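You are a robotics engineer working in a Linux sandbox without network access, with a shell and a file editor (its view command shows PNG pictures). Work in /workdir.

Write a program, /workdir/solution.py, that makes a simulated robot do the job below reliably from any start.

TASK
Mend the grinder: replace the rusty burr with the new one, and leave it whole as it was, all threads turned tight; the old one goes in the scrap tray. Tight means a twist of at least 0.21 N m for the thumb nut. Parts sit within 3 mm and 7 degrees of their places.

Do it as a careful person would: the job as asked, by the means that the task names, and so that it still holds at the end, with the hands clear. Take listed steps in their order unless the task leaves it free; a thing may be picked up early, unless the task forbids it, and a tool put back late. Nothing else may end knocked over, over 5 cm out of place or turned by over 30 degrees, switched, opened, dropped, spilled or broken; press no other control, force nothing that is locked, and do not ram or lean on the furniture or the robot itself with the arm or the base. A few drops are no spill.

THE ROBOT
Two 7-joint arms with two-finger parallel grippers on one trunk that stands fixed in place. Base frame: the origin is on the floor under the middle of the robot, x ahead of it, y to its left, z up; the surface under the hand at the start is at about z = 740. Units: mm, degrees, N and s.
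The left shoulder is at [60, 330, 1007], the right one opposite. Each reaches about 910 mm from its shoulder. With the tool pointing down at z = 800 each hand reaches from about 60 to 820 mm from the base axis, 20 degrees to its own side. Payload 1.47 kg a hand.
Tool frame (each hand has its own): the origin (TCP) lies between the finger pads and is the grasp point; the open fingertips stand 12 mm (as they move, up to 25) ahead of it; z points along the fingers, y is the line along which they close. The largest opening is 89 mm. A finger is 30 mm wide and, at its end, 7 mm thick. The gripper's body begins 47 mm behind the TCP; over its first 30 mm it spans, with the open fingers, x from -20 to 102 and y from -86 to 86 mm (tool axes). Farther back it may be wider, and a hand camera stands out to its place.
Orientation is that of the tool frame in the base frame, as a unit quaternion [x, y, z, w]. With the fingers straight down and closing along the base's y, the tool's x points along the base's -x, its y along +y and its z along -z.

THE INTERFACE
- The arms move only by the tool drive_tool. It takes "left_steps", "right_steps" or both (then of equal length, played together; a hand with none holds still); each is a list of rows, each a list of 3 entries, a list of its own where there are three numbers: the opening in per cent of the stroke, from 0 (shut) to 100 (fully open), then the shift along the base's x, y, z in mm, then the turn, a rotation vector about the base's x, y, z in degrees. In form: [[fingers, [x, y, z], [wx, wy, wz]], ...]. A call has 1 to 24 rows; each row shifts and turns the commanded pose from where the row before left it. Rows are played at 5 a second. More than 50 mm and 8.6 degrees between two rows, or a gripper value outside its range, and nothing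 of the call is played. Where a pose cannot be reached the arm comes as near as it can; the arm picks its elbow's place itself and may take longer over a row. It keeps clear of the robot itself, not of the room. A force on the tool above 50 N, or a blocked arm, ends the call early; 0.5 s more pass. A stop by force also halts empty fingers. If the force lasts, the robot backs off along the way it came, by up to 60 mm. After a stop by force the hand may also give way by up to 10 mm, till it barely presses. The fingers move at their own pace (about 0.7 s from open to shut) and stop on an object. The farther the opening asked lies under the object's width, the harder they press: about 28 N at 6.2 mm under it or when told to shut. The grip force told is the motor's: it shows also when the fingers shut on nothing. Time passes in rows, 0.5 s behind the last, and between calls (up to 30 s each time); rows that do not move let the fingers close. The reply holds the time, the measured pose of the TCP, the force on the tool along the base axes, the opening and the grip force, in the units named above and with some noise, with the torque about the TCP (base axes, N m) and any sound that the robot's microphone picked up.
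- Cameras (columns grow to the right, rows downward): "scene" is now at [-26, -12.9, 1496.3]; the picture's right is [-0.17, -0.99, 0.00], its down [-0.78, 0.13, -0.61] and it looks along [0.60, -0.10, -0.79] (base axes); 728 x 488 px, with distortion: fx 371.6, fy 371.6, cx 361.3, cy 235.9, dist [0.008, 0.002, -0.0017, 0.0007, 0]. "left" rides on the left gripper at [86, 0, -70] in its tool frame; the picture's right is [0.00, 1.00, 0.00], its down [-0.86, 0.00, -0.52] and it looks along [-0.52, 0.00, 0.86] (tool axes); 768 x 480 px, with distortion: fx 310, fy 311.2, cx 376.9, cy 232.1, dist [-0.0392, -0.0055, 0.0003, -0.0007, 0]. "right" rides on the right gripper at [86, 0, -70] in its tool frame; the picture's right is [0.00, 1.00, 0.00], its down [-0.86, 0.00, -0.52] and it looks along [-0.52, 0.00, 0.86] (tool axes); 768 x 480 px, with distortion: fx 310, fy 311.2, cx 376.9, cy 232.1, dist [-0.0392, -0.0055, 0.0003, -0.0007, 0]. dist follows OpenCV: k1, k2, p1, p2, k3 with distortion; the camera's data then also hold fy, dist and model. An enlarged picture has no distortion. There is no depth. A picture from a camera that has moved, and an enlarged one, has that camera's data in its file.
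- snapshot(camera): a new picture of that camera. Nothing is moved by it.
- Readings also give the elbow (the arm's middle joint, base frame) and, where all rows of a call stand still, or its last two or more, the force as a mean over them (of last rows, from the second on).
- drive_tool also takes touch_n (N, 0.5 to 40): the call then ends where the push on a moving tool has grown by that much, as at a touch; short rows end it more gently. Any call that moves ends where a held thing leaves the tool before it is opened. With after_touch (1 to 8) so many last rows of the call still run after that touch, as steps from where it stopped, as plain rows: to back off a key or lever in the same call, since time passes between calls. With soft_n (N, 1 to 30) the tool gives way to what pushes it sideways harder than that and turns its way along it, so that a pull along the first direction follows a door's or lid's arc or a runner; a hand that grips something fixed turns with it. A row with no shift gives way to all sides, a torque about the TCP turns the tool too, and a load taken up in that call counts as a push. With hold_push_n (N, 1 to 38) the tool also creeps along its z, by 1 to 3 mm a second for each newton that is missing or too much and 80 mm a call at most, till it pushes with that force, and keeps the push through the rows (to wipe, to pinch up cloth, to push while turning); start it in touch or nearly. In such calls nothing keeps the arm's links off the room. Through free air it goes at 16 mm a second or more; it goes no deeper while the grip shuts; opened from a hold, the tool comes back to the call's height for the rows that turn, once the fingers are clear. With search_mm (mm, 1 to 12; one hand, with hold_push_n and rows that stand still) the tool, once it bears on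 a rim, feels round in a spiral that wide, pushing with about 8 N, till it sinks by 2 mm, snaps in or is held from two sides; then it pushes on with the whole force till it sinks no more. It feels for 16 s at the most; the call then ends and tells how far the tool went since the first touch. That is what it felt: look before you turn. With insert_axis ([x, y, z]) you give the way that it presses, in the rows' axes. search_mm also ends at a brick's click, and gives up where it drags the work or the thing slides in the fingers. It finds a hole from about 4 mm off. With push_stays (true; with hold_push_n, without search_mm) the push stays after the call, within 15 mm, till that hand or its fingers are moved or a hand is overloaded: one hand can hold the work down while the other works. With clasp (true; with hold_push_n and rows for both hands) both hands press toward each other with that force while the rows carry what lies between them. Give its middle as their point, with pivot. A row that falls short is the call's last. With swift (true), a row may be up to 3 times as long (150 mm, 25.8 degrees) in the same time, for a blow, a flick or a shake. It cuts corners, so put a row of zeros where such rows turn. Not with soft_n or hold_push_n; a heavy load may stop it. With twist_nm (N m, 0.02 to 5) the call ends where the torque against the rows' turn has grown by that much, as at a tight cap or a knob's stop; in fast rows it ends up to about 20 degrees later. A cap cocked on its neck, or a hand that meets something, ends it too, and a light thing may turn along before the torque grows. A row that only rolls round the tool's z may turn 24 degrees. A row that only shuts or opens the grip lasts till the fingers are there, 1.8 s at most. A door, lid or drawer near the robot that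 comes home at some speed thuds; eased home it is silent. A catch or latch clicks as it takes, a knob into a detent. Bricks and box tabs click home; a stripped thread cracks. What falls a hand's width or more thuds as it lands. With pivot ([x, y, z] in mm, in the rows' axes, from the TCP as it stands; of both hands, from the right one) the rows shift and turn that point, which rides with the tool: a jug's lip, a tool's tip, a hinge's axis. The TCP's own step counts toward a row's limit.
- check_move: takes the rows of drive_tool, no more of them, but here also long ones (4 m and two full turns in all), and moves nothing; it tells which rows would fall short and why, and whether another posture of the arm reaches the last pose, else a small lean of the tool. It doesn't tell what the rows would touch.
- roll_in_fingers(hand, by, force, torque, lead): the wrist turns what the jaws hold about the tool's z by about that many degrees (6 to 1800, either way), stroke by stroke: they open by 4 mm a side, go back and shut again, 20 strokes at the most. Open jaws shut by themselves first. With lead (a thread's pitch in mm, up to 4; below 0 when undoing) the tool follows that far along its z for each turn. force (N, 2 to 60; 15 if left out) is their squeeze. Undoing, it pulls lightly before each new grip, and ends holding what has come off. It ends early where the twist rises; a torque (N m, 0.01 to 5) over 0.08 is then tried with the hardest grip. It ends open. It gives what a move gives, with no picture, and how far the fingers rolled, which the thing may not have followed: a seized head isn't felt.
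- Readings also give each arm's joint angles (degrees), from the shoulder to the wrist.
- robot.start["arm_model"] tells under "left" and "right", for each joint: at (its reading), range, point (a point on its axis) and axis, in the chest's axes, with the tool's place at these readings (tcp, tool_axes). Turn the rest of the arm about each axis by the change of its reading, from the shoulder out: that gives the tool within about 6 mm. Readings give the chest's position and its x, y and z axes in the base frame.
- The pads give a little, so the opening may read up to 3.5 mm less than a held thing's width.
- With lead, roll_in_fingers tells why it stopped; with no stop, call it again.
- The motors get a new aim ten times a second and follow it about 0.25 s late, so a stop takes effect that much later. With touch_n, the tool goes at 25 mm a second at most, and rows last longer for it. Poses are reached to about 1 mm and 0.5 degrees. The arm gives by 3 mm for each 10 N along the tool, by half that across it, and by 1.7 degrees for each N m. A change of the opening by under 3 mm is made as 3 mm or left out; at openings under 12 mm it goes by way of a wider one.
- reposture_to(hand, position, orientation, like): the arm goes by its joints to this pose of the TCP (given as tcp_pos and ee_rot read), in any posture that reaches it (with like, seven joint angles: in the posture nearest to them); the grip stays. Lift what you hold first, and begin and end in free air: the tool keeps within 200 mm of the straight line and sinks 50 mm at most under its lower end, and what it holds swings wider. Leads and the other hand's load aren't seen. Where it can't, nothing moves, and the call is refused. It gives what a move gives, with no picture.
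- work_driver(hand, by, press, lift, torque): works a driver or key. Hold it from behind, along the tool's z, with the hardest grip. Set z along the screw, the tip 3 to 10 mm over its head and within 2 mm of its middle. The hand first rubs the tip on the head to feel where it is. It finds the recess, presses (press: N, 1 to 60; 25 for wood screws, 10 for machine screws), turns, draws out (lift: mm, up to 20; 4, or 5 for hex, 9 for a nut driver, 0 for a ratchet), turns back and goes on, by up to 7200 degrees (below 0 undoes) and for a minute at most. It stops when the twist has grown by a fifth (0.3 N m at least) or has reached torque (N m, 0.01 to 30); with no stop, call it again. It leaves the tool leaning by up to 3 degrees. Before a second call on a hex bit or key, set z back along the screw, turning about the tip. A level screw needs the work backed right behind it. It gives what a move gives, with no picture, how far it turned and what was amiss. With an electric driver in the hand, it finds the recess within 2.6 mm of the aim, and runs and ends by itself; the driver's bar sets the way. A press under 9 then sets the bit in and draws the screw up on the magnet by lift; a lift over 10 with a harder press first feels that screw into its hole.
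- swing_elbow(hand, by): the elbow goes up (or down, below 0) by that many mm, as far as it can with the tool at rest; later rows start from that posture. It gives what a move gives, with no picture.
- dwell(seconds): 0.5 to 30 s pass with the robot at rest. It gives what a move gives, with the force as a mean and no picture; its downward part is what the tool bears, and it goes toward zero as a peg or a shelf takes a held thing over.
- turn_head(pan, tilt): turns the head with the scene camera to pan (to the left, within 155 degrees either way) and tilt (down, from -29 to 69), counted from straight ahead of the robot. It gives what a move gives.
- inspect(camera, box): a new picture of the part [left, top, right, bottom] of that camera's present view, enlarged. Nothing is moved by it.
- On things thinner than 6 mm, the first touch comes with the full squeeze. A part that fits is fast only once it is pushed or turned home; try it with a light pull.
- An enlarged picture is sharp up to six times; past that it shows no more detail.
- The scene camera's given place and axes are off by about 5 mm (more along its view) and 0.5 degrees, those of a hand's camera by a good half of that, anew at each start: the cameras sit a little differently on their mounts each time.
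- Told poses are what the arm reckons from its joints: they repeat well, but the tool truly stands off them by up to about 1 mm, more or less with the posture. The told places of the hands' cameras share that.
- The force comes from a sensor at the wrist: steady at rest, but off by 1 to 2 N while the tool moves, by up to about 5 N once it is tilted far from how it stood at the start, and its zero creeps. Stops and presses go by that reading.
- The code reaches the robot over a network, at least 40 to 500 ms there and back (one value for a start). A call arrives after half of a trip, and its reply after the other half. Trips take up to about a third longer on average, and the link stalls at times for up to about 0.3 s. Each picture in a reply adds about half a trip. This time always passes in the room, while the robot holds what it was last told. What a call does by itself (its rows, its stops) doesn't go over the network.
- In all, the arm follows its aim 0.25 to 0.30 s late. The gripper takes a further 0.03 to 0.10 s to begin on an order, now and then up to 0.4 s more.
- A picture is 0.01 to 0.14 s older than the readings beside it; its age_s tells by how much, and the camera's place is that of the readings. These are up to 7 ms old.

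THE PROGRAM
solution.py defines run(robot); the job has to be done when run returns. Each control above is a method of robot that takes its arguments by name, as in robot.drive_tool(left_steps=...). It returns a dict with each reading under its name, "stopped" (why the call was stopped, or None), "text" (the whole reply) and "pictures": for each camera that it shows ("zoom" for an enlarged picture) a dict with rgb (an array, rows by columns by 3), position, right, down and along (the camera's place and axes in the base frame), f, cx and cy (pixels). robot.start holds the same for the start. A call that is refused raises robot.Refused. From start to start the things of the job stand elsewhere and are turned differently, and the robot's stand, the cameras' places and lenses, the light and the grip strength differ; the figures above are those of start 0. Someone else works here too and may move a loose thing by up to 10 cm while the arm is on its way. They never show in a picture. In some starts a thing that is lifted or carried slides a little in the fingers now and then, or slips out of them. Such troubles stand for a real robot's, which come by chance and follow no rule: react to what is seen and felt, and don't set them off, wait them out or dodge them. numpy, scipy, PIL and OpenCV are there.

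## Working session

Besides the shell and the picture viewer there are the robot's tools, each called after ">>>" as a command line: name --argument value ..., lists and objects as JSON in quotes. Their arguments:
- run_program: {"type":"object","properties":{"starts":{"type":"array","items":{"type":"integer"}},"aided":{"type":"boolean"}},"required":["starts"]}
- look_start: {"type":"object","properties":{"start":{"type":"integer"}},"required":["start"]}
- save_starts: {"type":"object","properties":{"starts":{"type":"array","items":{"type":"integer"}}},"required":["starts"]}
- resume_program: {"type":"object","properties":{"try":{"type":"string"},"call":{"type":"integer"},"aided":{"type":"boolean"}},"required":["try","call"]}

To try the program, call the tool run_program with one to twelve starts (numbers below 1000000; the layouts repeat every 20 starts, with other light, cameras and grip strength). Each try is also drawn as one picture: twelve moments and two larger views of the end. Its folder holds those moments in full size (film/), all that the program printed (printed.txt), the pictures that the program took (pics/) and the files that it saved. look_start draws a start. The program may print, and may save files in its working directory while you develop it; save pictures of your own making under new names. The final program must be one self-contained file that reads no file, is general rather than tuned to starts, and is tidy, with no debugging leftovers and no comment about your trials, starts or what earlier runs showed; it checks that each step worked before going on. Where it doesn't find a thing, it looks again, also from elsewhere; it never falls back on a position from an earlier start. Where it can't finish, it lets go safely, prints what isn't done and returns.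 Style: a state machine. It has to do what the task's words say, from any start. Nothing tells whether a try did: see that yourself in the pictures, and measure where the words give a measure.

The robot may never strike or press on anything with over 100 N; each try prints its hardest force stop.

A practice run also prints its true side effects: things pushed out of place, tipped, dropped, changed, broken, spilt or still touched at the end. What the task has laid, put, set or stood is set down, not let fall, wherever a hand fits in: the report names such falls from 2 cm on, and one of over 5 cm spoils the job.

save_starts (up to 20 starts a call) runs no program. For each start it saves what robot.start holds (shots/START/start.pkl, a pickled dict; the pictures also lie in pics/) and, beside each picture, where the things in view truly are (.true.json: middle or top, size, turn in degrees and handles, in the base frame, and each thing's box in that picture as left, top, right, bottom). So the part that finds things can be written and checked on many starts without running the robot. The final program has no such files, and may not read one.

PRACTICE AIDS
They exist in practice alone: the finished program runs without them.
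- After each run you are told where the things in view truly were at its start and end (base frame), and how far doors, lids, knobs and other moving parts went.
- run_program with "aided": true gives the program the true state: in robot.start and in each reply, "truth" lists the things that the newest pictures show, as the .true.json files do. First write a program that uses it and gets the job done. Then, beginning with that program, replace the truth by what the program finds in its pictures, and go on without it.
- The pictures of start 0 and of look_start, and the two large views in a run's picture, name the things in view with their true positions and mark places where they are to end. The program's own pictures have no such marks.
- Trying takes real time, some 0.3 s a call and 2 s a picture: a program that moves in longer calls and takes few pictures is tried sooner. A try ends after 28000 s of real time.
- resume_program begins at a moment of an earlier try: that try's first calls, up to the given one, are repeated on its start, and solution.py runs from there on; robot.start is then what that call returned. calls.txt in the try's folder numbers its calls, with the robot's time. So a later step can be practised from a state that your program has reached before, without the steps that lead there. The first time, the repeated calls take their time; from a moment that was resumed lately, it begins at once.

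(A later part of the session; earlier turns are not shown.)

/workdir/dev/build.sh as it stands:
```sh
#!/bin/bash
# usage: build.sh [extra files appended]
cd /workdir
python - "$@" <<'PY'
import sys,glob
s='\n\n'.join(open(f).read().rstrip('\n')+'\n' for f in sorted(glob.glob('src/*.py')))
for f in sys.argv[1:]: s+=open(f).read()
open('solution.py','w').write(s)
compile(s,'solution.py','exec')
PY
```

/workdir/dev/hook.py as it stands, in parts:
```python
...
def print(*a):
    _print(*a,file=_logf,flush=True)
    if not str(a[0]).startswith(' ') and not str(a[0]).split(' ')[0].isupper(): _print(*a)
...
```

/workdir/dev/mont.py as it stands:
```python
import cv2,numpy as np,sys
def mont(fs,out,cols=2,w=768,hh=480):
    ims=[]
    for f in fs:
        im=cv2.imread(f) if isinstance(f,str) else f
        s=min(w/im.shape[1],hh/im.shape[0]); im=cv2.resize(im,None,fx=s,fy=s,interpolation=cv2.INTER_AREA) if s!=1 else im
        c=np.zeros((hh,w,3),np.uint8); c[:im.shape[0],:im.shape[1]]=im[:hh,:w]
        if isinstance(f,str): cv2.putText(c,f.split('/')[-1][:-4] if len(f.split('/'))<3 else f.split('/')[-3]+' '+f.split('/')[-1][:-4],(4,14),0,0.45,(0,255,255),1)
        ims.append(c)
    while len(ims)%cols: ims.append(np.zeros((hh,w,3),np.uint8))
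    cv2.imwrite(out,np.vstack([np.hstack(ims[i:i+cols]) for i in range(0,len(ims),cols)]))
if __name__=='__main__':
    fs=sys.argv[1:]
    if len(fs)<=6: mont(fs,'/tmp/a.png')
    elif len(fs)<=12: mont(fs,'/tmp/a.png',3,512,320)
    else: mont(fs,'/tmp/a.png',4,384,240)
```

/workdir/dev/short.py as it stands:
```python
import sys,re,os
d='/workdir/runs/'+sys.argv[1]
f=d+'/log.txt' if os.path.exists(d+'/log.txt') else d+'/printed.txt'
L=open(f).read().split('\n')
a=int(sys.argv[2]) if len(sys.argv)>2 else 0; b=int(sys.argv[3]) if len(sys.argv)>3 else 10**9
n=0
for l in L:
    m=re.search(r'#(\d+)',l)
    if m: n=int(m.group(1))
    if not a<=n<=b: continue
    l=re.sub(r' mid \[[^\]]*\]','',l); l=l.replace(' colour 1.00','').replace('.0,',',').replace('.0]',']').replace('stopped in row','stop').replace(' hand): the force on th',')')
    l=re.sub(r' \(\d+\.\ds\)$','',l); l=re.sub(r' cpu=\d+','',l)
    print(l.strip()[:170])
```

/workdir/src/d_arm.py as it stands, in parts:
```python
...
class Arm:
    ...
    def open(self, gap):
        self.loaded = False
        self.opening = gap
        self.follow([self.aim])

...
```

```bash
cd /workdir && python dev/short.py 019_start4 110 | grep -v "hopper_offset\|hopper trim" | head -70; echo; python dev/short.py 019_start7 60 | grep -v "hopper_offset\|hopper trim" | head -90
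```

```text
#110 stop 8 (left) 24 [389.4, 268.4, 768.9] F [0.2, -0.5, 0] T [0.11, 0.04, 0.01] gap 25.9 J7 -86.3
CHECK #113 t=217 left crank table
m028 #114 confirm crank 0.77 [389.3 266.9 739.2 yaw -90.1 tilt 2] TRUE [391, 228, 761] yaw -90.0 tilt 0
TAKE #114 t=217 left rusty burr tray
plan right from [569.  41. 881.] spin -90 lean 0 to [ 494. -162.  805.] spin -90 lean 0 goal [493.6 -162.0 744.4 yaw -90.0 tilt 0] cost 0.0
m030 #121 confirm rusty burr 0.72 [571.8 39.7 820.1 yaw -90.3 tilt 0.3] TRUE [570, 40, 848] yaw -90.0 tilt 0
m032 #124 confirm rusty burr 0.75 [571.8 39.6 820.1 yaw -90.1 tilt 0.2] TRUE [570, 40, 848] yaw -90.0 tilt 0
LIFT #126 t=233 right rusty burr tray
CARRY #127 t=238 right rusty burr tray
m033 #128 measure_hold rusty burr 0.81 [573.0 39.2 922.9 yaw -90.3 tilt 0.2] TRUE [571, 40, 951] yaw -90.0 tilt 0
plan right from - to [ 492. -161.  805.] spin -89 lean 0 goal [493.6 -162.0 744.4 yaw -90.0 tilt 0] cost 0.0
SET_DOWN #131 t=243 right rusty burr tray
#133 stop 7 (right hand): the force on t 24 [491.5, -161.1, 804.5] F [-0.2, -0.2, -2.1] T [0.06, -0.04, 0.01] gap 24.0 J7 -82.1
CHECK #136 t=250 right rusty burr tray
m034 #137 confirm rusty burr 0.87 [493.3 -161.3 744.1 yaw -89.8 tilt 0.2] TRUE [492, -161, 772] yaw -90.0 tilt 0
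TAKE #137 t=250 right new burr shaft
#140 left hand would fall short: row 12, 13 (row 12: joint 1 at its end (1 is at the shoulder); short by 73.0 mm and 24.0 degrees; another posture of the arm reaches the 
#142 left hand would fall short: row 12, 13 (row 12: joint 6, 7 at its end (1 is at the shoulder); short by 46.0 mm and 17.0 degrees; another posture of the arm reaches t
#144 left hand would fall short: row 12, 13 (row 12: joint 1 at its end (1 is at the shoulder); short by 14.0 mm and 5.0 degrees; another posture of the arm reaches the l
plan left from [685. 169. 770.] spin 165 lean 67 to [370. -30. 797.] spin 180 lean 45 goal [350.0 -30.0 740.4 yaw -180.0 tilt 0] cost 2.4
m035 #149 confirm new burr 0.50 [746.0 152.7 773.7 yaw -5.4 tilt 114.6] TRUE [520, 227, 768] yaw 56.0 tilt 0
#151 stop 10 (left hand): the arm was bl 10 [689.6, 165.3, 793] F [1.6, -0.9, 0.4] T [0.07, 0.14, 0.07] gap 40.0 J7 -48.3
m036 #152 confirm new burr 0.35 [741.3 149.6 773.7 yaw -16.3 tilt 114.7] TRUE [520, 227, 768] yaw 56.0 tilt 0
FIND #153 t=268 left new burr None
#155 left hand would fall short: row 4, 9 (row 4: joint 1 at its end (1 is at the shoulder); short by 14.0 mm and 11.0 degrees; no clear posture reaches the last pose fro
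#156 left hand would fall short: row 4, 5, 6, 7, 8 (row 4: joint 7 at its end (1 is at the shoulder); short by 23.0 mm and 15.0 degrees; no clear posture reaches the last
#157 left hand would fall short: row 3, 4, 5, 6, 7 (row 3: joint 7 at its end (1 is at the shoulder); short by 3.0 mm and 2.0 degrees; no clear posture reaches the last p
#158 left hand would fall short: row 3, 4, 5, 6 (row 3: joint 7 at its end (1 is at the shoulder); short by 7.0 mm and 3.0 degrees; no clear posture reaches the last pose
#159 left hand would fall short: row 3, 4, 5, 6 (row 3: joint 7 at its end (1 is at the shoulder); short by 14.0 mm and 7.0 degrees; no clear posture reaches the last pos
#160 left hand would fall short: row 4, 5, 6 (row 4: joint 7 at its end (1 is at the shoulder); short by 36.0 mm and 14.0 degrees; no clear posture reaches the last pose 
#161 left hand would fall short: row 4, 5, 6 (row 4: the arm is stretched; short by 15.0 mm and 6.0 degrees; no clear posture reaches the last pose from here; it does wit
#162 left hand would fall short: row 4, 5, 6 (row 4: joint 7 at its end (1 is at the shoulder); short by 29.0 mm and 9.0 degrees; no clear posture reaches the last pose f
#163 left hand would fall short: row 4, 5, 6 (row 4: the arm is stretched; short by 15.0 mm and 7.0 degrees; no clear posture reaches the last pose from here; it does wit
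#164 left hand would fall short: row 4, 5, 6 (row 4: joint 7 at its end (1 is at the shoulder); short by 21.0 mm and 6.0 degrees; no clear posture reaches the last pose f
#165 left hand would fall short: row 4, 5, 6 (row 4: the arm is stretched; short by 19.0 mm and 6.0 degrees; no clear posture reaches the last pose from here; it does wit
#166 left hand would fall short: row 4, 5, 6 (row 4: the arm is stretched; short by 21.0 mm and 6.0 degrees; no clear posture reaches the last pose from here; it does wit
#167 left hand would fall short: row 4, 5, 6 (row 4: the arm is stretched; short by 16.0 mm and 8.0 degrees; no clear posture reaches the last pose from here; it does wit
#168 left hand would fall short: row 4, 5, 6, 7, 8, 9 (row 4: joint 7 at its end (1 is at the shoulder); short by 9.0 mm and 9.0 degrees; another posture of the arm reach
#169 left hand would fall short: row 4, 5, 6, 7, 8 (row 4: joint 7 at its end (1 is at the shoulder); short by 15.0 mm and 13.0 degrees; another posture of the arm reache
#170 left hand would fall short: row 3, 4, 5 (row 3: joint 7 at its end (1 is at the shoulder); short by 21.0 mm and 12.0 degrees; another posture of the arm reaches the 
#171 left hand would fall short: row 4, 5, 6, 7 (row 4: joint 7 at its end (1 is at the shoulder); short by 26.0 mm and 19.0 degrees; no clear posture reaches the last po
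#172 left hand would fall short: row 3, 4, 5, 6 (row 3: joint 7 at its end (1 is at the shoulder); short by 9.0 mm and 6.0 degrees; no clear posture reaches the last pose
#173 left hand would fall short: row 3, 4, 5 (row 3: joint 7 at its end (1 is at the shoulder); short by 13.0 mm and 7.0 degrees; no clear posture reaches the last pose f
#174 left hand would fall short: row 3, 4, 5 (row 3: joint 7 at its end (1 is at the shoulder); short by 7.0 mm and 3.0 degrees; no clear posture reaches the last pose fr
#175 left hand would fall short: row 4, 5 (row 4: joint 1 at its end (1 is at the shoulder); short by 34.0 mm and 17.0 degrees; no clear posture reaches the last pose fro
#176 left hand would fall short: row 3, 4, 5 (row 3: the arm is stretched; short by 4.0 mm and 1.0 degrees; no clear posture reaches the last pose from here; it does with
#177 left hand would fall short: row 4, 5 (row 4: joint 1 at its end (1 is at the shoulder); short by 34.0 mm and 19.0 degrees; no clear posture reaches the last pose fro
#178 left hand would fall short: row 4, 5 (row 4: joint 1 at its end (1 is at the shoulder); short by 40.0 mm and 14.0 degrees; no clear posture reaches the last pose fro
#179 left hand would fall short: row 4, 5 (row 4: the arm is stretched; short by 39.0 mm and 16.0 degrees; no clear posture reaches the last pose from here; it does with 
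#180 left hand would fall short: row 4, 5, 6 (row 4: joint 1 at its end (1 is at the shoulder); short by 10.0 mm and 6.0 degrees; no clear posture reaches the last pose f
Trouble: the left arm was held up: out of reach
BACK_OFF #182 t=276 left new burr None
Trouble: the left arm was held up: out of reach
BACK_OFF #183 t=277 left new burr None
Trouble: the left arm was held up: out of reach
BACK_OFF #184 t=278 left new burr None
Trouble: the left arm was held up: out of reach
BACK_OFF #185 t=279 left new burr None
Trouble: the left arm was held up: out of reach
BACK_OFF #186 t=280 left new burr None
Trouble: the left arm was held up: out of reach
GIVE_UP #187 t=281 left new burr None
The arm could not withdraw.
Not done: the new burr on the shaft, the crank on the shaft, the thumb nut on and tight.


#60 stop 6 (left) 9 [571, 42.6, 929.5] F [2.7, -1.2, -0.2] T [0, -0.1, -0.02] gap 28.8 J7 77.3
#66 stop 5 (left) 9 [570.3, 41, 930.2] F [0.2, -0.6, -0.1] T [-0.02, -0.02, 0.03] gap 28.8 J7 77.5
#72 stop 5 (left) 9 [570.6, 41.7, 931.2] F [3.7, -1.3, 0.2] T [-0.01, 0.01, -0.01] gap 28.8 J7 77.3
#78 stop 5 (left) 9 [570.8, 42.5, 932.1] F [2.9, -1.7, 0] T [-0.01, -0.09, 0] gap 28.8 J7 77.7
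LIFT #84 t=178 left thumb nut table
CARRY #85 t=180 left thumb nut table
m021 #86 measure_hold thumb nut 0.92 [566.6 37.3 943.8 yaw -1.4 tilt 0.7] TRUE [566, 37, 951] yaw -90.0 tilt 0
plan left from - to [412. 108. 770.] spin 136 lean 0 goal [410.0 110.0 740.3 yaw -120.2 tilt 0] cost 0.4
DROP thumb nut at [486.  76. 893.]
The thumb nut slipped out of the fingers.
RECOVER #88 t=186 left thumb nut table
FIND #91 t=192 left thumb nut None
m022 #95 examine thumb nut 0.61 [302.2 77.8 740.2 yaw 16.6 tilt 0.8] TRUE [302, 78, 747] yaw -75.0 tilt 180
m023 #95 examine thumb nut 0.29 [301.9 86.7 754.7 yaw 4.1 tilt 90.1] TRUE [302, 78, 747] yaw -75.0 tilt 180
m024 #95 examine thumb nut 0.73 [302.4 79.3 755.5 yaw -163.8 tilt 179.4] TRUE [302, 78, 747] yaw -75.0 tilt 180
TAKE #95 t=197 left crank table
plan right from [570.  41. 905.] spin -90 lean 0 to [390. -33. 769.] spin -90 lean 0 goal [390.2 -32.7 740.3 yaw -90.2 tilt 0] cost 0.0
m026 #100 confirm crank 0.65 [569.9 41.6 876.1 yaw -90.2 tilt 2.8] TRUE [570, 2, 896] yaw -90.0 tilt 3
m028 #103 confirm crank 0.56 [570.3 40.3 875.8 yaw -90.3 tilt 1.3] TRUE [570, 2, 896] yaw -90.0 tilt 3
LIFT #104 t=212 right crank table
DROP crank at [570.  42. 935.]
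Trouble: the right arm was held up: out of reach
BACK_OFF #105 t=215 right crank table
LIFT #105 t=215 right crank table
CARRY #106 t=218 right crank table
m029 #107 measure_hold crank 0.43 [569.8 51.0 952.3 yaw -88.3 tilt 12.5] TRUE [571, 1, 956] yaw -89.0 tilt 12
m030 #108 measure_hold crank 0.63 [570.8 39.2 940.5 yaw -89.8 tilt 10.9] TRUE [571, 1, 957] yaw -89.0 tilt 12
plan right from - to [390. -22. 782.] spin -91 lean 11 goal [390.2 -32.7 740.3 yaw -90.2 tilt 0] cost 0.0
DROP crank at [390. -22. 812.]
The crank slipped out of the fingers.
RECOVER #110 t=226 right crank table
FIND #113 t=234 right crank None
m031 #117 examine crank 0.09 [192.1 -105.7 740.4 yaw -82.8 tilt 0.1] colour 0.35 TRUE [412, -33, 761] yaw -79.0 tilt 0
m032 #117 examine crank 0.06 [204.7 2.3 753.3 yaw -90.2 tilt 89.8] colour 0.25 TRUE [412, -33, 761] yaw -79.0 tilt 0
m033 #117 examine crank 0.05 [200.8 -90.1 753.3 yaw -93.7 tilt 90] colour 0.27 TRUE [412, -33, 761] yaw -79.0 tilt 0
#119 left hand would fall short: row 15 (row 15: the arm would meet the robot's body; short by 20.0 mm and 1.0 degrees; another posture of the arm reaches the last pose)
Trouble: the left arm was held up: out of reach
BACK_OFF #121 t=247 left crank None
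FIND #123 t=252 left crank None
m034 #127 examine crank 0.34 [421.9 -74.5 740.3 yaw 103.2 tilt 0.3] TRUE [412, -33, 761] yaw -79.0 tilt 0
m035 #127 examine crank 0.18 [409.9 -76.8 753.3 yaw 106.2 tilt 89.9] TRUE [412, -33, 761] yaw -79.0 tilt 0
m036 #127 examine crank 0.23 [391.4 -4.1 753.3 yaw -79.2 tilt 90] TRUE [412, -33, 761] yaw -79.0 tilt 0
m037 #130 examine crank 0.69 [405.0 4.4 740.3 yaw -79.6 tilt 0.4] TRUE [412, -33, 761] yaw -79.0 tilt 0
m038 #130 examine crank 0.18 [424.1 2.4 753.3 yaw -84.3 tilt 90.1] TRUE [412, -33, 761] yaw -79.0 tilt 0
m039 #130 examine crank 0.19 [424.5 -77.1 753.3 yaw 85.5 tilt 89.9] TRUE [412, -33, 761] yaw -79.0 tilt 0
TAKE #130 t=263 left rusty burr tray
plan right from [570.  41. 881.] spin -90 lean 0 to [ 617. -182.  805.] spin -90 lean 0 goal [617.1 -181.9 744.3 yaw -90.0 tilt 0] cost 0.0
m041 #136 confirm rusty burr 0.74 [570.7 41.0 820.2 yaw -90.2 tilt 0.2] TRUE [570, 40, 848] yaw -90.0 tilt 0
m043 #138 confirm rusty burr 0.75 [570.7 40.6 820.0 yaw -90.2 tilt 0.2] TRUE [570, 40, 848] yaw -90.0 tilt 0
LIFT #139 t=282 right rusty burr tray
Trouble: the right arm was held up: out of reach
BACK_OFF #140 t=287 right rusty burr tray
LIFT #140 t=287 right rusty burr table
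Trouble: the right arm was held up: out of reach
BACK_OFF #141 t=288 right rusty burr table
LIFT #141 t=288 right rusty burr table
DROP rusty burr at [ 572.   39. 1023.]
Trouble: the right arm was held up: out of reach
BACK_OFF #142 t=290 right rusty burr table
LIFT #142 t=290 right rusty burr table
Trouble: the right arm was held up: out of reach
GIVE_UP #143 t=291 right rusty burr table
#144 stop 4 (right hand): the force on t 24 [573, 36.1, 973.2] F [0.4, 0.5, -2.3] T [-0.1, 0.07, 0] gap 24.0 J7 -25.9
#145 SOUND ['heard: thud']
The arm could not withdraw.
Not done: the rusty burr in the scrap tray, the new burr on the shaft, the crank on the shaft, the thumb nut on and tight.
```

```bash
cd /workdir && python dev/short.py 019_start4 0 30 | grep -v "hopper_offset\|hopper trim" | head -50; sed -n 133,146p runs/019_start7/calls.txt; ls runs/019_start7 | grep -v "^m"; ls runs/019_start7/pics | tail -12
```

```text
SURVEY #0 t=0 left None None
m000 #4 sweep grinder 0.43 [564.8 45.9 739.9 yaw 0.0 tilt 0]
m001 #4 sweep leaflet 0.59 [742.8 200.0 740.2 yaw -15.5 tilt 0]
CALIBRATE #4 t=6 left None None
m002 #10 calibrate_mount hopper 0.82 [571.3 42.2 743.5 yaw 0.0 tilt 0]
m003 #10 calibrate_mount hopper 0.89 [571.9 37.7 743.8 yaw 0.0 tilt 0]
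m004 #10 calibrate_mount hopper 0.84 [573.9 40.0 744.1 yaw 0.0 tilt 0]
m005 #10 read_stack crank 0.52 [571.5 39.9 875.1 yaw -90.0 tilt 0.1] TRUE [570, 2, 897] yaw -90.0 tilt 0
m006 #10 read_stack thumb nut 0.62 [571.8 39.9 895.0 yaw -0.2 tilt 0] TRUE [570, 40, 903] yaw -90.0 tilt 0
camera right [ 2.9   1.05 -3.75] [-0.05 -0.17 -0.15] grinder [571.57  39.94 739.78] hopper 0.82
#13 stop 17 (right hand): the force on  23 [572.7, 39.6, 936.4] F [0.3, 0, 0.6] T [0.01, 0.03, 0] gap 0.0 J7 -49.4
camera right [ 3.    0.55 -3.23] [-0.09 -0.2  -0.17] grinder [571.57  39.94 740.4 ] hopper 0.82
m009 #21 calibrate_mount hopper 0.87 [568.5 38.3 739.9 yaw 0.0 tilt 0]
m010 #21 calibrate_mount hopper 0.88 [570.5 41.3 740.4 yaw 0.0 tilt 0]
m011 #21 calibrate_mount hopper 0.82 [571.1 39.2 739.7 yaw 0.0 tilt 0]
camera left [-1.88 -1.13 -0.23] [0.05 0.15 0.06] grinder [569.47  39.87 740.4 ] hopper 0.84
FIND #21 t=66 left new burr None
m013 #25 examine new burr 0.15 [752.5 195.2 740.4 yaw 19.4 tilt 0.6] TRUE [520, 227, 768] yaw 56.0 tilt 0
m014 #25 examine new burr 0.33 [701.0 148.7 752.8 yaw -15.5 tilt 62.6] TRUE [520, 227, 768] yaw 56.0 tilt 0
m015 #25 examine new burr 0.52 [742.7 152.9 772.5 yaw -14.9 tilt 111.9] TRUE [520, 227, 768] yaw 56.0 tilt 0
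m016 #25 examine new burr 0.18 [749.7 191.6 796.4 yaw -103.2 tilt 179.6] TRUE [520, 227, 768] yaw 56.0 tilt 0
TAKE #25 t=72 left thumb nut table
plan left from [569.  40. 925.] spin 75 lean 0 to [410.  90. 769.] spin 75 lean 0 goal [410.0 90.0 740.4 yaw 0.0 tilt 0] cost 0.4
m018 #29 confirm thumb nut 0.83 [569.4 40.2 896.3 yaw 0.1 tilt 0.2] TRUE [570, 40, 903] yaw -90.0 tilt 0
133 263.0 s inspect
134 270.0 s drive_tool
135 270.3 s check_move
136 270.5 s check_move
137 275.3 s drive_tool
138 277.0 s drive_tool
139 277.2 s inspect
140 280.4 s drive_tool
141 280.6 s inspect
142 282.4 s drive_tool
143 286.7 s drive_tool
144 287.9 s drive_tool
145 289.0 s drive_tool
146 289.9 s drive_tool
calls.txt
cases.pkl
film
film.png
log.txt
pics
printed.txt
solution.py
147_zoom.json
147_zoom.png
155_zoom.json
155_zoom.png
159_zoom.json
159_zoom.png
162_zoom.json
162_zoom.png
169_zoom.json
169_zoom.png
171_zoom.json
171_zoom.png
```

View /workdir/runs/019_start7/film.png

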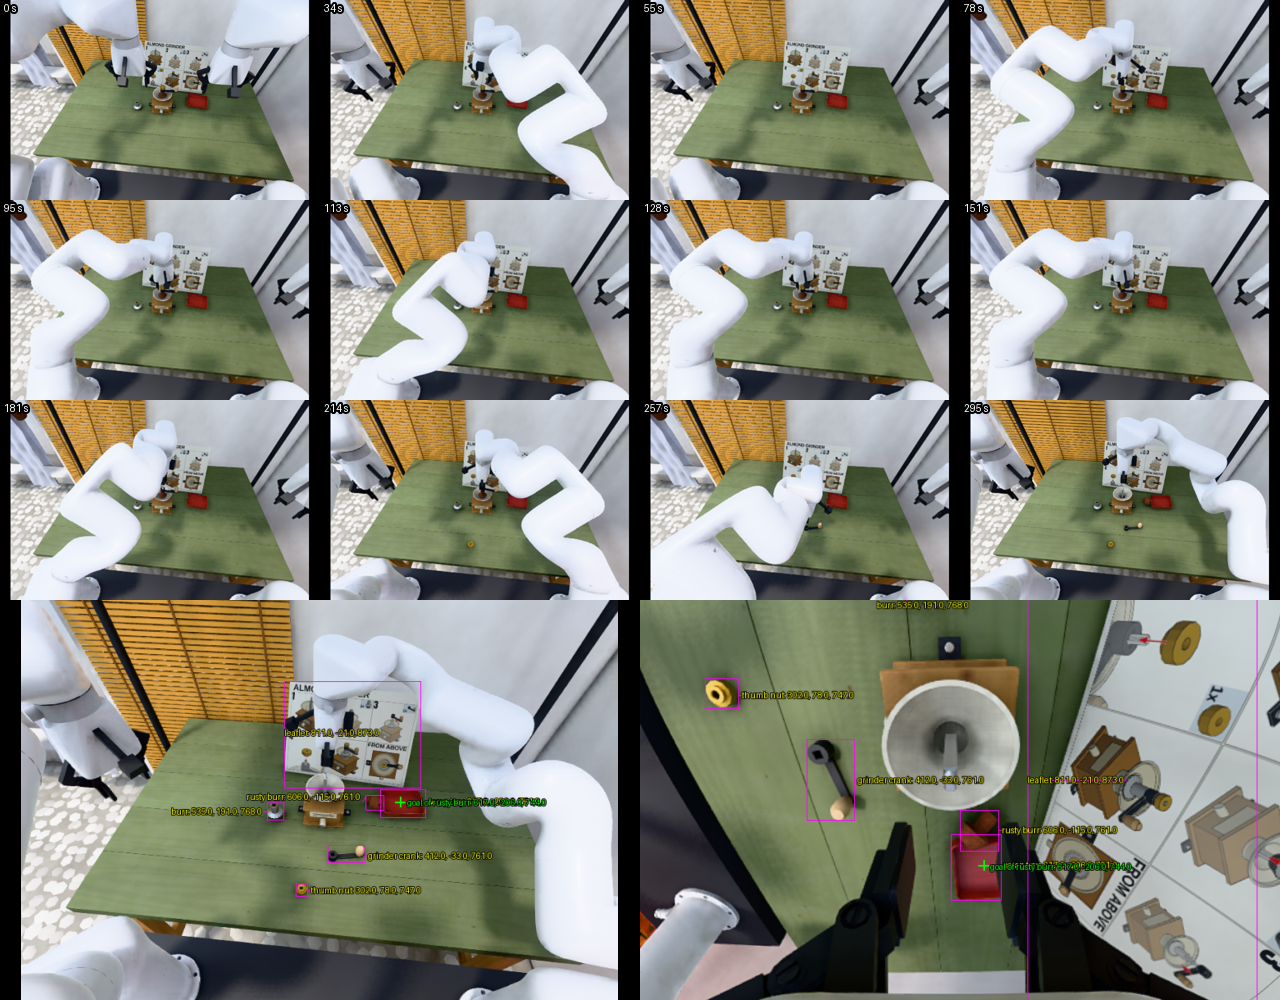

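```bash
cd /workdir && cat > solution.py <<'E'
def run(robot):
    s=robot.start
    for h in ('left','right'):
        print(h,s[h+'_tcp_pos'],s[h+'_ee_rot'],s[h+'_joint angles'],s[h+'_elbow'])
    print(s['text'][:900])
    print(robot.check_move(right_steps=[[0,[0,0,5],[0,0,0]]]*21)['text'])
    r=robot.drive_tool(right_steps=[[0,[0,0,5],[0,0,0]]]*21)
    print(r['text'][:1200])
E
python - <<'E'
import pickle
s=pickle.load(open('/workdir/shots/0/start.pkl','rb'))
for h in ('left','right'): print(h,s['arm_model'][h])
E
```

```text
left {'at': [85.97, -35.2, -46.13, 109.78, -24.67, 95.69, -136.89], 'range': [[-175.0, 175.0], [-116.0, 118.0], [-175.0, 175.0], [-3.0, 181.0], [-175.0, 175.0], [-95.0, 178.0], [-175.0, 175.0]], 'point': [[60.0, 330.0, 0.0], [60.0, 330.0, 0.0], [48.1, 498.5, 239.4], [88.0, 471.5, 260.4], [354.2, 267.5, 364.5], [354.2, 267.5, 364.5], [409.8, 215.7, 267.5]], 'axis': [[0.0, 0.0, -1.0], [0.9975, 0.0702, 0.0], [0.0405, -0.5749, -0.8172], [0.6499, 0.6364, -0.4155], [-0.7279, 0.6785, -0.0994], [0.6819, 0.7315, -0.0003], [0.0, 0.0004, 1.0]], 'slides': [False, False, False, False, False, False, False], 'tcp': [409.8, 215.6, 117.7], 'tool_axes': [[-1.0, -0.0021, 0.0], [-0.0021, 1.0, -0.0004], [0.0, -0.0004, -1.0]]}
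right {'at': [58.81, -24.78, -20.87, 118.3, -8.61, 85.1, -139.61], 'range': [[-175.0, 175.0], [-116.0, 118.0], [-175.0, 175.0], [-3.0, 181.0], [-175.0, 175.0], [-95.0, 178.0], [-175.0, 175.0]], 'point': [[60.0, -330.0, 0.0], [60.0, -330.0, 0.0], [-3.6, -435.0, 266.0], [35.5, -406.6, 286.6], [307.7, -189.8, 333.6], [307.7, -189.8, 333.6], [365.4, -140.5, 236.6]], 'axis': [[0.0, 0.0, 1.0], [-0.8555, 0.5178, 0.0], [-0.217, -0.3585, 0.908], [-0.6318, 0.7606, 0.1493], [0.7581, 0.6465, -0.0857], [-0.6489, 0.7609, 0.0002], [-0.0003, 0.0, -1.0]], 'slides': [False, False, False, False, False, False, False], 'tcp': [365.4, -140.4, 86.8], 'tool_axes': [[-1.0, -0.0011, 0.0004], [-0.0011, 1.0, 0.0], [-0.0003, 0.0, -1.0]]}
```

>>> resume_program --try "019_start7" --call 142

```text
start 7: the program ran to its end; ended at 287 s after 2 calls; force stops 0; side effects: am burr worn is still touched; picture: runs/020_start7/film.png
truly, at the start (base frame, mm): burr middle [535.0, 191.0, 768.0], turned -89.0 degrees; grinder crank middle [570.0, 2.0, 897.0], turned -90.0 degrees; thumb nut middle [570.0, 40.0, 903.0], turned -90.0 degrees; rusty burr middle [570.0, 40.0, 848.0], turned -90.0 degrees; scrap top [619.0, -183.0, 744.0], turned -97.0 degrees
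truly, at the end (base frame, mm): burr middle [535.0, 191.0, 768.0], turned -89.0 degrees; grinder crank middle [412.0, -33.0, 761.0], turned -79.0 degrees; thumb nut middle [302.0, 78.0, 747.0], turned -75.0 degrees; rusty burr middle [572.0, 38.0, 936.0], turned -90.0 degrees; scrap top [619.0, -183.0, 744.0], turned -97.0 degrees; leaflet middle [811.0, -21.0, 873.0], turned -96.0 degrees; scrap tray middle [619.0, -183.0, 751.0], turned -97.0 degrees
left [330.5, 400.2, 1099.1] [-0.501, 0.865, -0.001, 0.0] [137.1, 40.9, -162.1, 128.0, 11.7, 91.4, -148.7] [-42.0, 213.1, 1261.0]
right [570.1, 40.5, 880.9] [0.71, 0.704, -0.004, -0.001] [174.3, -60.3, -108.3, 76.7, -56.3, 81.7, -26.0] [326.1, -306.2, 1137.9]
time: 282.4
left_tcp_pos: [330.5, 400.2, 1099.1]
left_ee_rot: [-0.501, 0.865, -0.001, 0.0]
left_ft_force: [-0.2, -0.4, 0.1]
left_mean force: [-0.09, -0.31, -0.01]
left_torque: [0.05, -0.03, 0.0]
left_finger_gap: 60.5
left_grip_force: 0.0
left_joint angles: [137.1, 40.9, -162.1, 128.0, 11.7, 91.4, -148.7]
left_elbow: [-42.0, 213.1, 1261.0]
right_tcp_pos: [570.1, 40.5, 880.9]
right_ee_rot: [0.71, 0.704, -0.004, -0.001]
right_ft_force: [0.4, 0.7, -0.3]
right_mean force: [0.52, 0.62, -0.32]
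right_torque: [-0.1, 0.08, 0.01]
right_finger_gap: 24.0
right_grip_force: 27.5
right_joint angles: [174.3, -60.3, -108.3, 76.7, -56.3, 81.7, -26.0]
right_elbow: [326.1, -306.2, 1137.9]
right joints allow a turn about the tool's z of: [200.0, -150.0]
chest position: [-0.0, -0.1, 1007.2]
chest axes: [[1.0, 0.0, 0.0], [0.0, 1.0, 0.0], [0.0, 0.0, 1.0]]
head pan, tilt: [5.4, 49.3]
right hand would fall short: row 19, 21 (row 19: joint 1 at its end (1 is at the shoulder); short by 5.0 mm and 0.0 degrees; another posture of the arm reaches the last pose)
time: 287.1
left_tcp_pos: [330.5, 400.2, 1099.1]
left_ee_rot: [-0.501, 0.865, -0.001, 0.0]
left_ft_force: [0.0, -0.3, 0.0]
left_torque: [0.04, 0.0, 0.0]
left_finger_gap: 60.5
left_grip_force: 0.1
left_joint angles: [137.1, 40.9, -162.1, 128.0, 11.7, 91.4, -148.7]
left_elbow: [-42.0, 213.1, 1261.0]
right_tcp_pos: [571.6, 38.5, 969.5]
right_ee_rot: [0.713, 0.701, -0.001, -0.003]
right_ft_force: [0.1, 0.6, -2.4]
right_torque: [-0.07, 0.06, 0.0]
right_finger_gap: 24.0
right_grip_force: 27.9
right_joint angles: [175.7, -62.8, -93.7, 66.7, -63.2, 97.4, -25.8]
right_elbow: [324.9, -297.8, 1138.0]
right hand out of reach, approached as far as the arm can: row 19 (row 19: joint 1 at its end (1 is at the shoulder); short by 5.0 mm and 0.0 degrees)
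right joints allow a turn about the tool's z of: [200.0, -150.0]
chest position: [-0.0, -0.1, 1007.2]
chest axes: [[1.0, 0.0, 0.0], [0.0, 1.0, 0.0], [0.0, 0.0, 1.0]]
head pan, tilt: [5.4, 49.3]
```

```bash
cd /workdir && dev/build.sh dev/hook.py && for r in 019_start1 019_start8; do echo == $r; python dev/short.py $r | grep -v "hopper_offset\|hopper trim\|stop [0-9]" | awk '/examine/{e++; if($5+0<0.42 && $6+0<0.42) next} /fall short/{f++; if(last=="f") next; last="f"; print substr($0,1,130); next} {last=""; print substr($0,1,140)}' | sed -n '18,400p' | grep -v "^m.*confirm\|^CHECK\|^LIFT\|^CARRY\|^SET_DOWN\|^#[0-9]*  [0-9]" | head -90; done
```

```text
== 019_start1
m015 #25 examine new burr 0.48 [757.8 217.7 774.1 yaw -3.5 tilt 114.6] TRUE [671, -85, 768] yaw 172.0 tilt 0
TAKE #28 t=80 left thumb nut table
plan left from [570.  40. 926.] spin 75 lean 0 to [410.  90. 770.] spin 75 lean 0 goal [410.0 90.0 740.8 yaw 0.2 tilt 0] cost 0.4
UNSCREW #35 t=89 left thumb nut table
m025 #90 measure_hold thumb nut 0.90 [570.9 40.8 944.5 yaw 0.0 tilt 0.2] TRUE [570, 41, 951] yaw -90.0 tilt 0
plan left from - to [410.  90. 769.] spin 135 lean 0 goal [410.0 90.0 740.8 yaw -119.8 tilt 0] cost 0.4
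DROP thumb nut at [494.  64. 897.]
The thumb nut slipped out of the fingers.
RECOVER #92 t=191 left thumb nut table
m029 #105 search_hopper thumb nut 0.00 None TRUE [413, 61, 747] yaw -41.0 tilt 180
m030 #105 tumbled thumb nut 0.07 [532.9 -15.2 892.2 yaw -47.6 tilt 68.3] TRUE [413, 61, 747] yaw -41.0 tilt 180
FIND #105 t=213 right thumb nut None
m031 #109 examine thumb nut 0.58 [412.2 61.2 740.7 yaw 19.6 tilt 1.1] TRUE [413, 61, 747] yaw -41.0 tilt 180
m033 #109 examine thumb nut 0.73 [412.5 59.9 755.9 yaw -160.4 tilt 179.3] TRUE [413, 61, 747] yaw -41.0 tilt 180
TAKE #109 t=225 right crank table
plan left from [571.  40. 906.] spin 90 lean 0 to [430. 247. 770.] spin 90 lean 0 goal [429.9 247.3 740.8 yaw -89.8 tilt 0] cost 0.0
DROP crank at [571.  40. 934.]
Trouble: the left arm was held up: out of reach
BACK_OFF #118 t=243 left crank table
m038 #120 measure_hold crank 0.51 [572.2 39.1 953.7 yaw -89.9 tilt 6.9] TRUE [572, 0, 959] yaw -90.0 tilt 15
m039 #121 measure_hold crank 0.56 [572.6 43.0 947.9 yaw -89.5 tilt 14.8] TRUE [572, 1, 959] yaw -90.0 tilt 15
plan left from - to [429. 254. 776.] spin 90 lean 15 goal [429.9 247.3 740.8 yaw -89.8 tilt 0] cost 0.0
DROP crank at [472. 189. 824.]
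The crank slipped out of the fingers.
RECOVER #123 t=254 left crank table
FIND #126 t=260 left crank None
m043 #133 examine crank 0.75 [479.1 246.7 740.8 yaw -86.1 tilt 0.2] TRUE [481, 209, 761] yaw -86.0 tilt 0
TAKE #133 t=269 left rusty burr tray
plan right from [570.  40. 881.] spin -90 lean 0 to [ 539. -190.  805.] spin -90 lean 0 goal [539.5 -189.6 744.8 yaw -90.0 tilt 0] cost 0.0
m050 #145 measure_hold rusty burr 0.78 [570.7 37.4 911.3 yaw -89.8 tilt 0.4] TRUE [571, 39, 939] yaw -90.0 tilt 0
plan right from - to [ 539. -188.  807.] spin -90 lean 0 goal [539.5 -189.6 744.8 yaw -90.0 tilt 0] cost 0.0
DROP rusty burr at [559. -50. 923.]
The rusty burr slipped out of the fingers.
RECOVER #148 t=297 right rusty burr tray
FIND #151 t=303 right rusty burr None
m052 #155 examine rusty burr 0.65 [517.5 -76.9 753.0 yaw -141.0 tilt 62.4] TRUE [498, -90, 765] yaw 5.0 tilt 62
TAKE #155 t=305 right rusty burr tray
plan right from [ 482. -104.  789.] spin -142 lean 17 to [ 530. -207.  793.] spin -120 lean 17 goal [551.9 -168.2 756.9 yaw -120.0 tilt 62] 
m057 #165 measure_hold rusty burr 0.68 [518.7 -78.1 782.2 yaw -128.3 tilt 62.9] TRUE [499, -92, 795] yaw 5.0 tilt 63
plan right from - to [ 528. -205.  794.] spin -120 lean 17 goal [551.9 -168.2 756.9 yaw -120.0 tilt 62] cost 0.3
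TAKE #174 t=330 right new burr shaft
plan left from [738. 241. 776.] spin -3 lean 10 to [403. -74. 776.] spin 30 lean 13 goal [388.6 -82.4 753.0 yaw 30.2 tilt 62] cost 2.3
FIND #181 t=342 left new burr None
m074 #195 examine new burr 0.48 [765.3 343.8 773.9 yaw -3.2 tilt 114.2] TRUE [671, -85, 768] yaw 172.0 tilt 0
m077 #198 examine new burr 0.57 [793.6 390.1 754.1 yaw 142.1 tilt 64.5] TRUE [671, -85, 768] yaw 172.0 tilt 0
TAKE #201 t=373 left new burr shaft
plan left from [750. 424. 780.] spin 127 lean 65 to [570.  38. 881.] spin 75 lean 0 goal [570.0 38.3 820.8 yaw 90.2 tilt 0] cost 0.1
FIND #207 t=381 left new burr None
m087 #211 examine new burr 0.49 [763.5 312.1 773.8 yaw -3.3 tilt 114.1] TRUE [671, -85, 768] yaw 172.0 tilt 0
TAKE #214 t=393 left new burr shaft
#215 left hand would fall short: row 6 (row 6: joint 2, 5 at its end (1 is at the shoulder); short by 10.0 mm and 1.0 degrees; ano
plan left from [714. 315. 773.] spin -3 lean 9 to [407. -75. 792.] spin 60 lean 43 goal [422.3 -48.6 753.0 yaw -119.8 tilt 62] cost 1.4
FIND #221 t=402 left new burr None
m096 #227 examine new burr 0.60 [739.6 359.3 771.6 yaw 176.2 tilt 109.2] TRUE [671, -85, 768] yaw 172.0 tilt 0
TAKE #227 t=411 left new burr shaft
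#229 left hand would fall short: row 13, 14 (row 13: joint 1 at its end (1 is at the shoulder); short by 32.0 mm and 3.0 degrees; 
plan left from [756. 358. 788.] spin -3 lean 4 to [357. 168. 777.] spin 60 lean 43 goal [357.7 168.6 753.7 yaw 60.2 tilt 62] cost 5.8
FIND #237 t=425 left new burr None
m101 #241 examine new burr 0.48 [765.6 344.3 773.7 yaw -3.6 tilt 113.8] TRUE [671, -85, 768] yaw 172.0 tilt 0
TAKE #244 t=433 left new burr shaft
#246 left hand would fall short: row 17, 18, 19, 20, 21 (row 17: joint 1 at its end (1 is at the shoulder); short by 29.0 mm and 8
plan left from [706. 348. 769.] spin 177 lean 69 to [360. 172. 798.] spin 60 lean 45 goal [370.0 190.0 740.8 yaw 60.2 tilt 0] cost 2.4
TAKE #255 t=448 left new burr shaft
#256 left hand would fall short: row 3 (row 3: joint 2, 5 at its end (1 is at the shoulder); short by 33.0 mm and 1.0 degrees; ano
plan left from [737. 346. 777.] spin 177 lean 27 to [370. 179. 775.] spin 90 lean 28 goal [370.1 165.3 753.0 yaw 90.2 tilt 62] cost 2.3
FIND #268 t=454 left new burr None
m111 #272 examine new burr 0.48 [650.4 633.8 753.6 yaw 89.2 tilt 63.5] TRUE [671, -85, 768] yaw 172.0 tilt 0
TAKE #275 t=464 left new burr shaft
#277 left hand would fall short: row 12, 13, 14 (row 12: joint 1 at its end (1 is at the shoulder); short by 11.0 mm and 1.0 degre
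plan left from [647. 680. 791.] spin 81 lean 22 to [367. 177. 799.] spin 75 lean 45 goal [370.0 190.0 740.8 yaw 90.2 tilt 0] cost 0.7
FIND #283 t=474 left new burr None
m141 #305 examine new burr 0.49 [758.0 225.5 774.1 yaw -3.2 tilt 114.7] TRUE [692, -182, 768] yaw 171.0 tilt 0
TAKE #308 t=508 left new burr shaft
#310 left hand would fall short: row 15, 16, 17, 18, 19 (row 15: joint 1 at its end (1 is at the shoulder); short by 32.0 mm and 1
plan left from [698. 229. 769.] spin 177 lean 70 to [360. 172. 798.] spin 60 lean 45 goal [370.0 190.0 740.8 yaw 60.2 tilt 0] cost 2.4
FIND #319 t=522 left new burr None
m151 #323 examine new burr 0.49 [765.0 343.7 774.0 yaw -3.2 tilt 114.4] TRUE [692, -182, 768] yaw 171.0 tilt 0
m154 #326 examine new burr 0.57 [795.2 390.1 754.3 yaw 140.3 tilt 65.1] TRUE [692, -182, 768] yaw 171.0 tilt 0
TAKE #330 t=539 left new burr shaft
plan left from [753. 425. 780.] spin 125 lean 65 to [570.  38. 881.] spin 75 lean 0 goal [570.0 38.3 820.8 yaw 90.2 tilt 0] cost 0.1
FIND #336 t=547 left new burr None
m172 #346 examine new burr 0.49 [757.8 216.3 773.9 yaw -3.5 tilt 114.1] TRUE [692, -182, 768] yaw 171.0 tilt 0
TAKE #349 t=569 left new burr shaft
#351 left hand would fall short: row 14, 15, 16, 17, 18 (row 14: joint 1 at its end (1 is at the shoulder); short by 25.0 mm and 8
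plan left from [698. 220. 769.] spin 177 lean 69 to [360. 172. 798.] spin 60 lean 45 goal [370.0 190.0 740.8 yaw 60.2 tilt 0] cost 2.4
FIND #360 t=582 left new burr None
m182 #364 examine new burr 0.49 [765.2 345.6 773.9 yaw -3.2 tilt 114.1] TRUE [692, -182, 768] yaw 171.0 tilt 0
m185 #367 examine new burr 0.57 [794.9 391.0 754.1 yaw 141.5 tilt 64.7] TRUE [692, -182, 768] yaw 171.0 tilt 0
TAKE #370 t=598 left new burr shaft
plan left from [752. 425. 780.] spin 126 lean 65 to [570.  38. 881.] spin 75 lean 0 goal [570.0 38.3 820.8 yaw 90.2 tilt 0] cost 0.1
== 019_start8
TAKE #33 t=87 left thumb nut table
plan left from [571. -11. 925.] spin 75 lean 0 to [410.  30. 769.] spin 75 lean 0 goal [410.0 30.0 740.5 yaw -0.2 tilt 0] cost 0.4
UNSCREW #40 t=95 left thumb nut table
m029 #102 measure_hold thumb nut 0.88 [571.0 -8.5 944.2 yaw -120.2 tilt 0.7] TRUE [571, -8, 952] yaw 150.0 tilt 0
plan left from - to [410.  31. 770.] spin 134 lean 1 goal [410.0 30.0 740.5 yaw 119.8 tilt 0] cost 0.4
DROP thumb nut at [494.  10. 898.]
The thumb nut slipped out of the fingers.
RECOVER #104 t=208 left thumb nut table
m033 #118 search_hopper thumb nut 0.00 None TRUE [439, 138, 747] yaw -54.0 tilt 0
m034 #118 tumbled thumb nut 0.06 [594.2 23.9 865.2 yaw 62.0 tilt 89.2] colour 0.30 TRUE [439, 138, 747] yaw -54.0 tilt 0
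FIND #118 t=234 left thumb nut None
m035 #122 examine thumb nut 0.87 [439.6 139.1 740.7 yaw 6.9 tilt 1] TRUE [439, 138, 747] yaw -54.0 tilt 0
TAKE #122 t=248 left crank table
plan left from [571. -10. 906.] spin 90 lean 0 to [370.  47. 770.] spin 90 lean 0 goal [370.1 47.3 740.5 yaw -90.2 tilt 0] cost 0.0
DROP crank at [571.  -9. 934.]
Trouble: the left arm was held up: out of reach
BACK_OFF #131 t=261 left crank table
m042 #133 measure_hold crank 0.45 [571.9 -12.2 952.5 yaw -90.2 tilt 6.5] TRUE [571, -48, 955] yaw -90.0 tilt 12
m043 #134 measure_hold crank 0.46 [571.8 -4.4 939.8 yaw -91.3 tilt 9.4] TRUE [571, -49, 955] yaw -90.0 tilt 13
plan left from - to [370.  55. 770.] spin 90 lean 7 goal [370.1 47.3 740.5 yaw -90.2 tilt 0] cost 0.0
DROP crank at [391.  48. 801.]
The crank slipped out of the fingers.
RECOVER #136 t=272 left crank table
FIND #139 t=279 left crank None
m053 #152 examine crank 0.71 [405.7 48.0 740.4 yaw -80.1 tilt 0.5] TRUE [412, 11, 761] yaw -80.0 tilt 0
TAKE #152 t=297 left rusty burr tray
plan right from [571.  -9. 881.] spin -90 lean 0 to [ 485. -192.  805.] spin -90 lean 0 goal [485.1 -191.8 744.5 yaw -90.0 tilt 0] cost 0.0
m060 #165 measure_hold rusty burr 0.84 [572.0 -11.1 923.4 yaw -90.3 tilt 0.3] TRUE [571, -10, 954] yaw -90.0 tilt 0
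plan right from - to [ 484. -189.  807.] spin -90 lean 1 goal [485.1 -191.8 744.5 yaw -90.0 tilt 0] cost 0.0
DROP rusty burr at [530. -93. 916.]
The rusty burr slipped out of the fingers.
RECOVER #167 t=326 right rusty burr tray
FIND #170 t=332 right rusty burr None
m062 #174 examine rusty burr 0.56 [546.0 -91.5 752.4 yaw -71.0 tilt 62.1] TRUE [553, -114, 765] yaw -79.0 tilt 62
TAKE #174 t=334 right rusty burr tray
plan right from [ 555. -132.  796.] spin -63 lean 13 to [ 489. -208.  800.] spin -53 lean 13 goal [472.7 -170.4 756.6 yaw -60.0 tilt 62] cos
m067 #185 measure_hold rusty burr 0.84 [546.3 -90.4 779.7 yaw -33.9 tilt 62] TRUE [553, -113, 794] yaw -79.0 tilt 62
plan right from - to [ 490. -207.  803.] spin -57 lean 7 goal [472.7 -170.4 756.6 yaw -60.0 tilt 62] cost 1.8
m068 #190 measure_hold rusty burr 0.84 [472.9 -170.9 782.4 yaw -59.6 tilt 61.9] TRUE [484, -192, 797] yaw -102.0 tilt 62
plan right from - to [ 485. -219.  803.] spin -57 lean 7 goal [467.6 -182.6 756.6 yaw -60.0 tilt 62] cost 1.8
TAKE #199 t=362 right new burr shaft
plan left from [613. 145. 802.] spin 46 lean 0 to [570. -11. 881.] spin 90 lean 0 goal [570.3 -10.6 820.5 yaw 89.8 tilt 0] cost 0.0
m072 #210 measure_hold new burr 0.88 [614.1 146.3 770.4 yaw 46.6 tilt 0.2] TRUE [613, 146, 798] yaw 47.0 tilt 0
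plan left from - to [570. -10. 881.] spin 90 lean 0 goal [570.3 -10.6 820.5 yaw 89.8 tilt 0] cost 0.0
MOUNT #212 t=380 left new burr shaft
m073 #213 measure_hold new burr 0.77 [570.3 -11.3 922.0 yaw 89.5 tilt 0.2] TRUE [570, -12, 950] yaw 90.0 tilt 0
TAKE #220 t=393 left crank shaft
plan left from [406.  48. 769.] spin 100 lean 1 to [571. -11. 906.] spin 90 lean 0 goal [570.6 -10.5 876.5 yaw -90.2 tilt 0] cost 0.0
m079 #230 measure_hold crank 0.77 [407.2 49.5 769.7 yaw -80.5 tilt 1.7] TRUE [412, 12, 790] yaw -81.0 tilt 0
plan left from - to [570. -11. 906.] spin 90 lean 3 goal [570.6 -10.5 876.5 yaw -90.2 tilt 0] cost 0.0
MOUNT #232 t=409 left crank shaft
m080 #233 measure_hold crank 0.75 [570.4 -11.6 922.8 yaw -89.9 tilt 0.4] TRUE [569, -50, 943] yaw -90.0 tilt 2
TAKE #239 t=418 left thumb nut shaft
plan left from [439. 139. 770.] spin 82 lean 1 to [570. -10. 925.] spin 75 lean 0 goal [570.3 -9.9 896.5 yaw -0.2 tilt 0] cost 0.4
m086 #249 measure_hold thumb nut 0.93 [439.9 139.8 770.5 yaw 6.5 tilt 1] TRUE [439, 139, 778] yaw -54.0 tilt 1
plan left from - to [570. -11. 925.] spin 75 lean 0 goal [570.3 -9.9 896.5 yaw -0.2 tilt 0] cost 0.4
MOUNT #251 t=433 left thumb nut shaft
m087 #252 measure_hold thumb nut 0.87 [569.4 -10.3 922.7 yaw -0.2 tilt 0.1] TRUE [569, -11, 930] yaw -60.0 tilt 1
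SCREW #257 t=440 left thumb nut shaft
TIGHTEN #296 t=542 left thumb nut shaft
FINISH #314 t=562 left thumb nut shaft
The grinder is mended.
```

```bash
cd /workdir && grep -h "sweep" runs/019_start*/log.txt runs/018_start*/log.txt | cut -c1-100; python dev/mont.py runs/019_start1/m001_sweep.jpg runs/019_start1/m015_examine.jpg runs/019_start4/m001_sweep.jpg runs/019_start4/m015_examine.jpg runs/019_start1/m077_examine.jpg runs/019_start1/m111_examine.jpg
```

```text
   m000 #4 sweep grinder 0.65 [570.9 46.8 739.9 yaw 0.0 tilt 0.0] mid [562.9  46.8 825.4] colour 1.0
   m001 #4 sweep leaflet 0.68 [748.4 184.5 740.0 yaw -4.1 tilt 0.0] mid [844.7 177.6 872.5] colour 1
   m000 #4 sweep grinder 0.43 [564.8 45.9 739.9 yaw 0.0 tilt 0.0] mid [556.8  45.9 825.4] colour 1.0
   m001 #4 sweep leaflet 0.59 [742.8 200.0 740.2 yaw -15.5 tilt 0.0] mid [835.8 174.2 872.7] colour 
   m000 #4 sweep grinder 0.63 [558.6 39.9 739.7 yaw -0.5 tilt 0.0] mid [550.6  40.  825.2] colour 1.
   m001 #4 sweep leaflet 0.66 [704.9 -10.3 739.8 yaw -5.9 tilt 0.0] mid [800.9 -20.2 872.3] colour 1
   m000 #4 sweep grinder 0.62 [557.0 -11.4 739.9 yaw 0.7 tilt 0.0] mid [549.  -11.5 825.4] colour 1.
   m001 #4 sweep leaflet 0.57 [702.5 75.0 740.0 yaw -10.6 tilt 0.0] mid [797.4  57.3 872.5] colour 1
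   m000 #4 sweep grinder 0.65 [570.9 47.0 739.8 yaw -0.1 tilt 0.0] mid [562.9  46.9 825.3] colour 1.
   m001 #4 sweep leaflet 0.68 [748.4 184.6 739.9 yaw -4.1 tilt 0.0] mid [844.7 177.7 872.4] colour 1
   m000 #4 sweep grinder 0.58 [557.1 33.1 739.8 yaw -0.5 tilt 0.0] mid [549.1  33.2 825.3] colour 1.
   m001 #4 sweep leaflet 0.58 [716.9 36.1 740.0 yaw 9.5 tilt 0.0] mid [812.2  51.9 872.5] colour 1.0
   m000 #4 sweep grinder 0.69 [565.6 39.4 740.5 yaw -0.3 tilt 0.0] mid [557.6  39.5 826. ] colour 1.
   m001 #4 sweep leaflet 0.73 [758.3 196.3 740.2 yaw 3.0 tilt 0.0] mid [854.7 201.4 872.7] colour 1.
```

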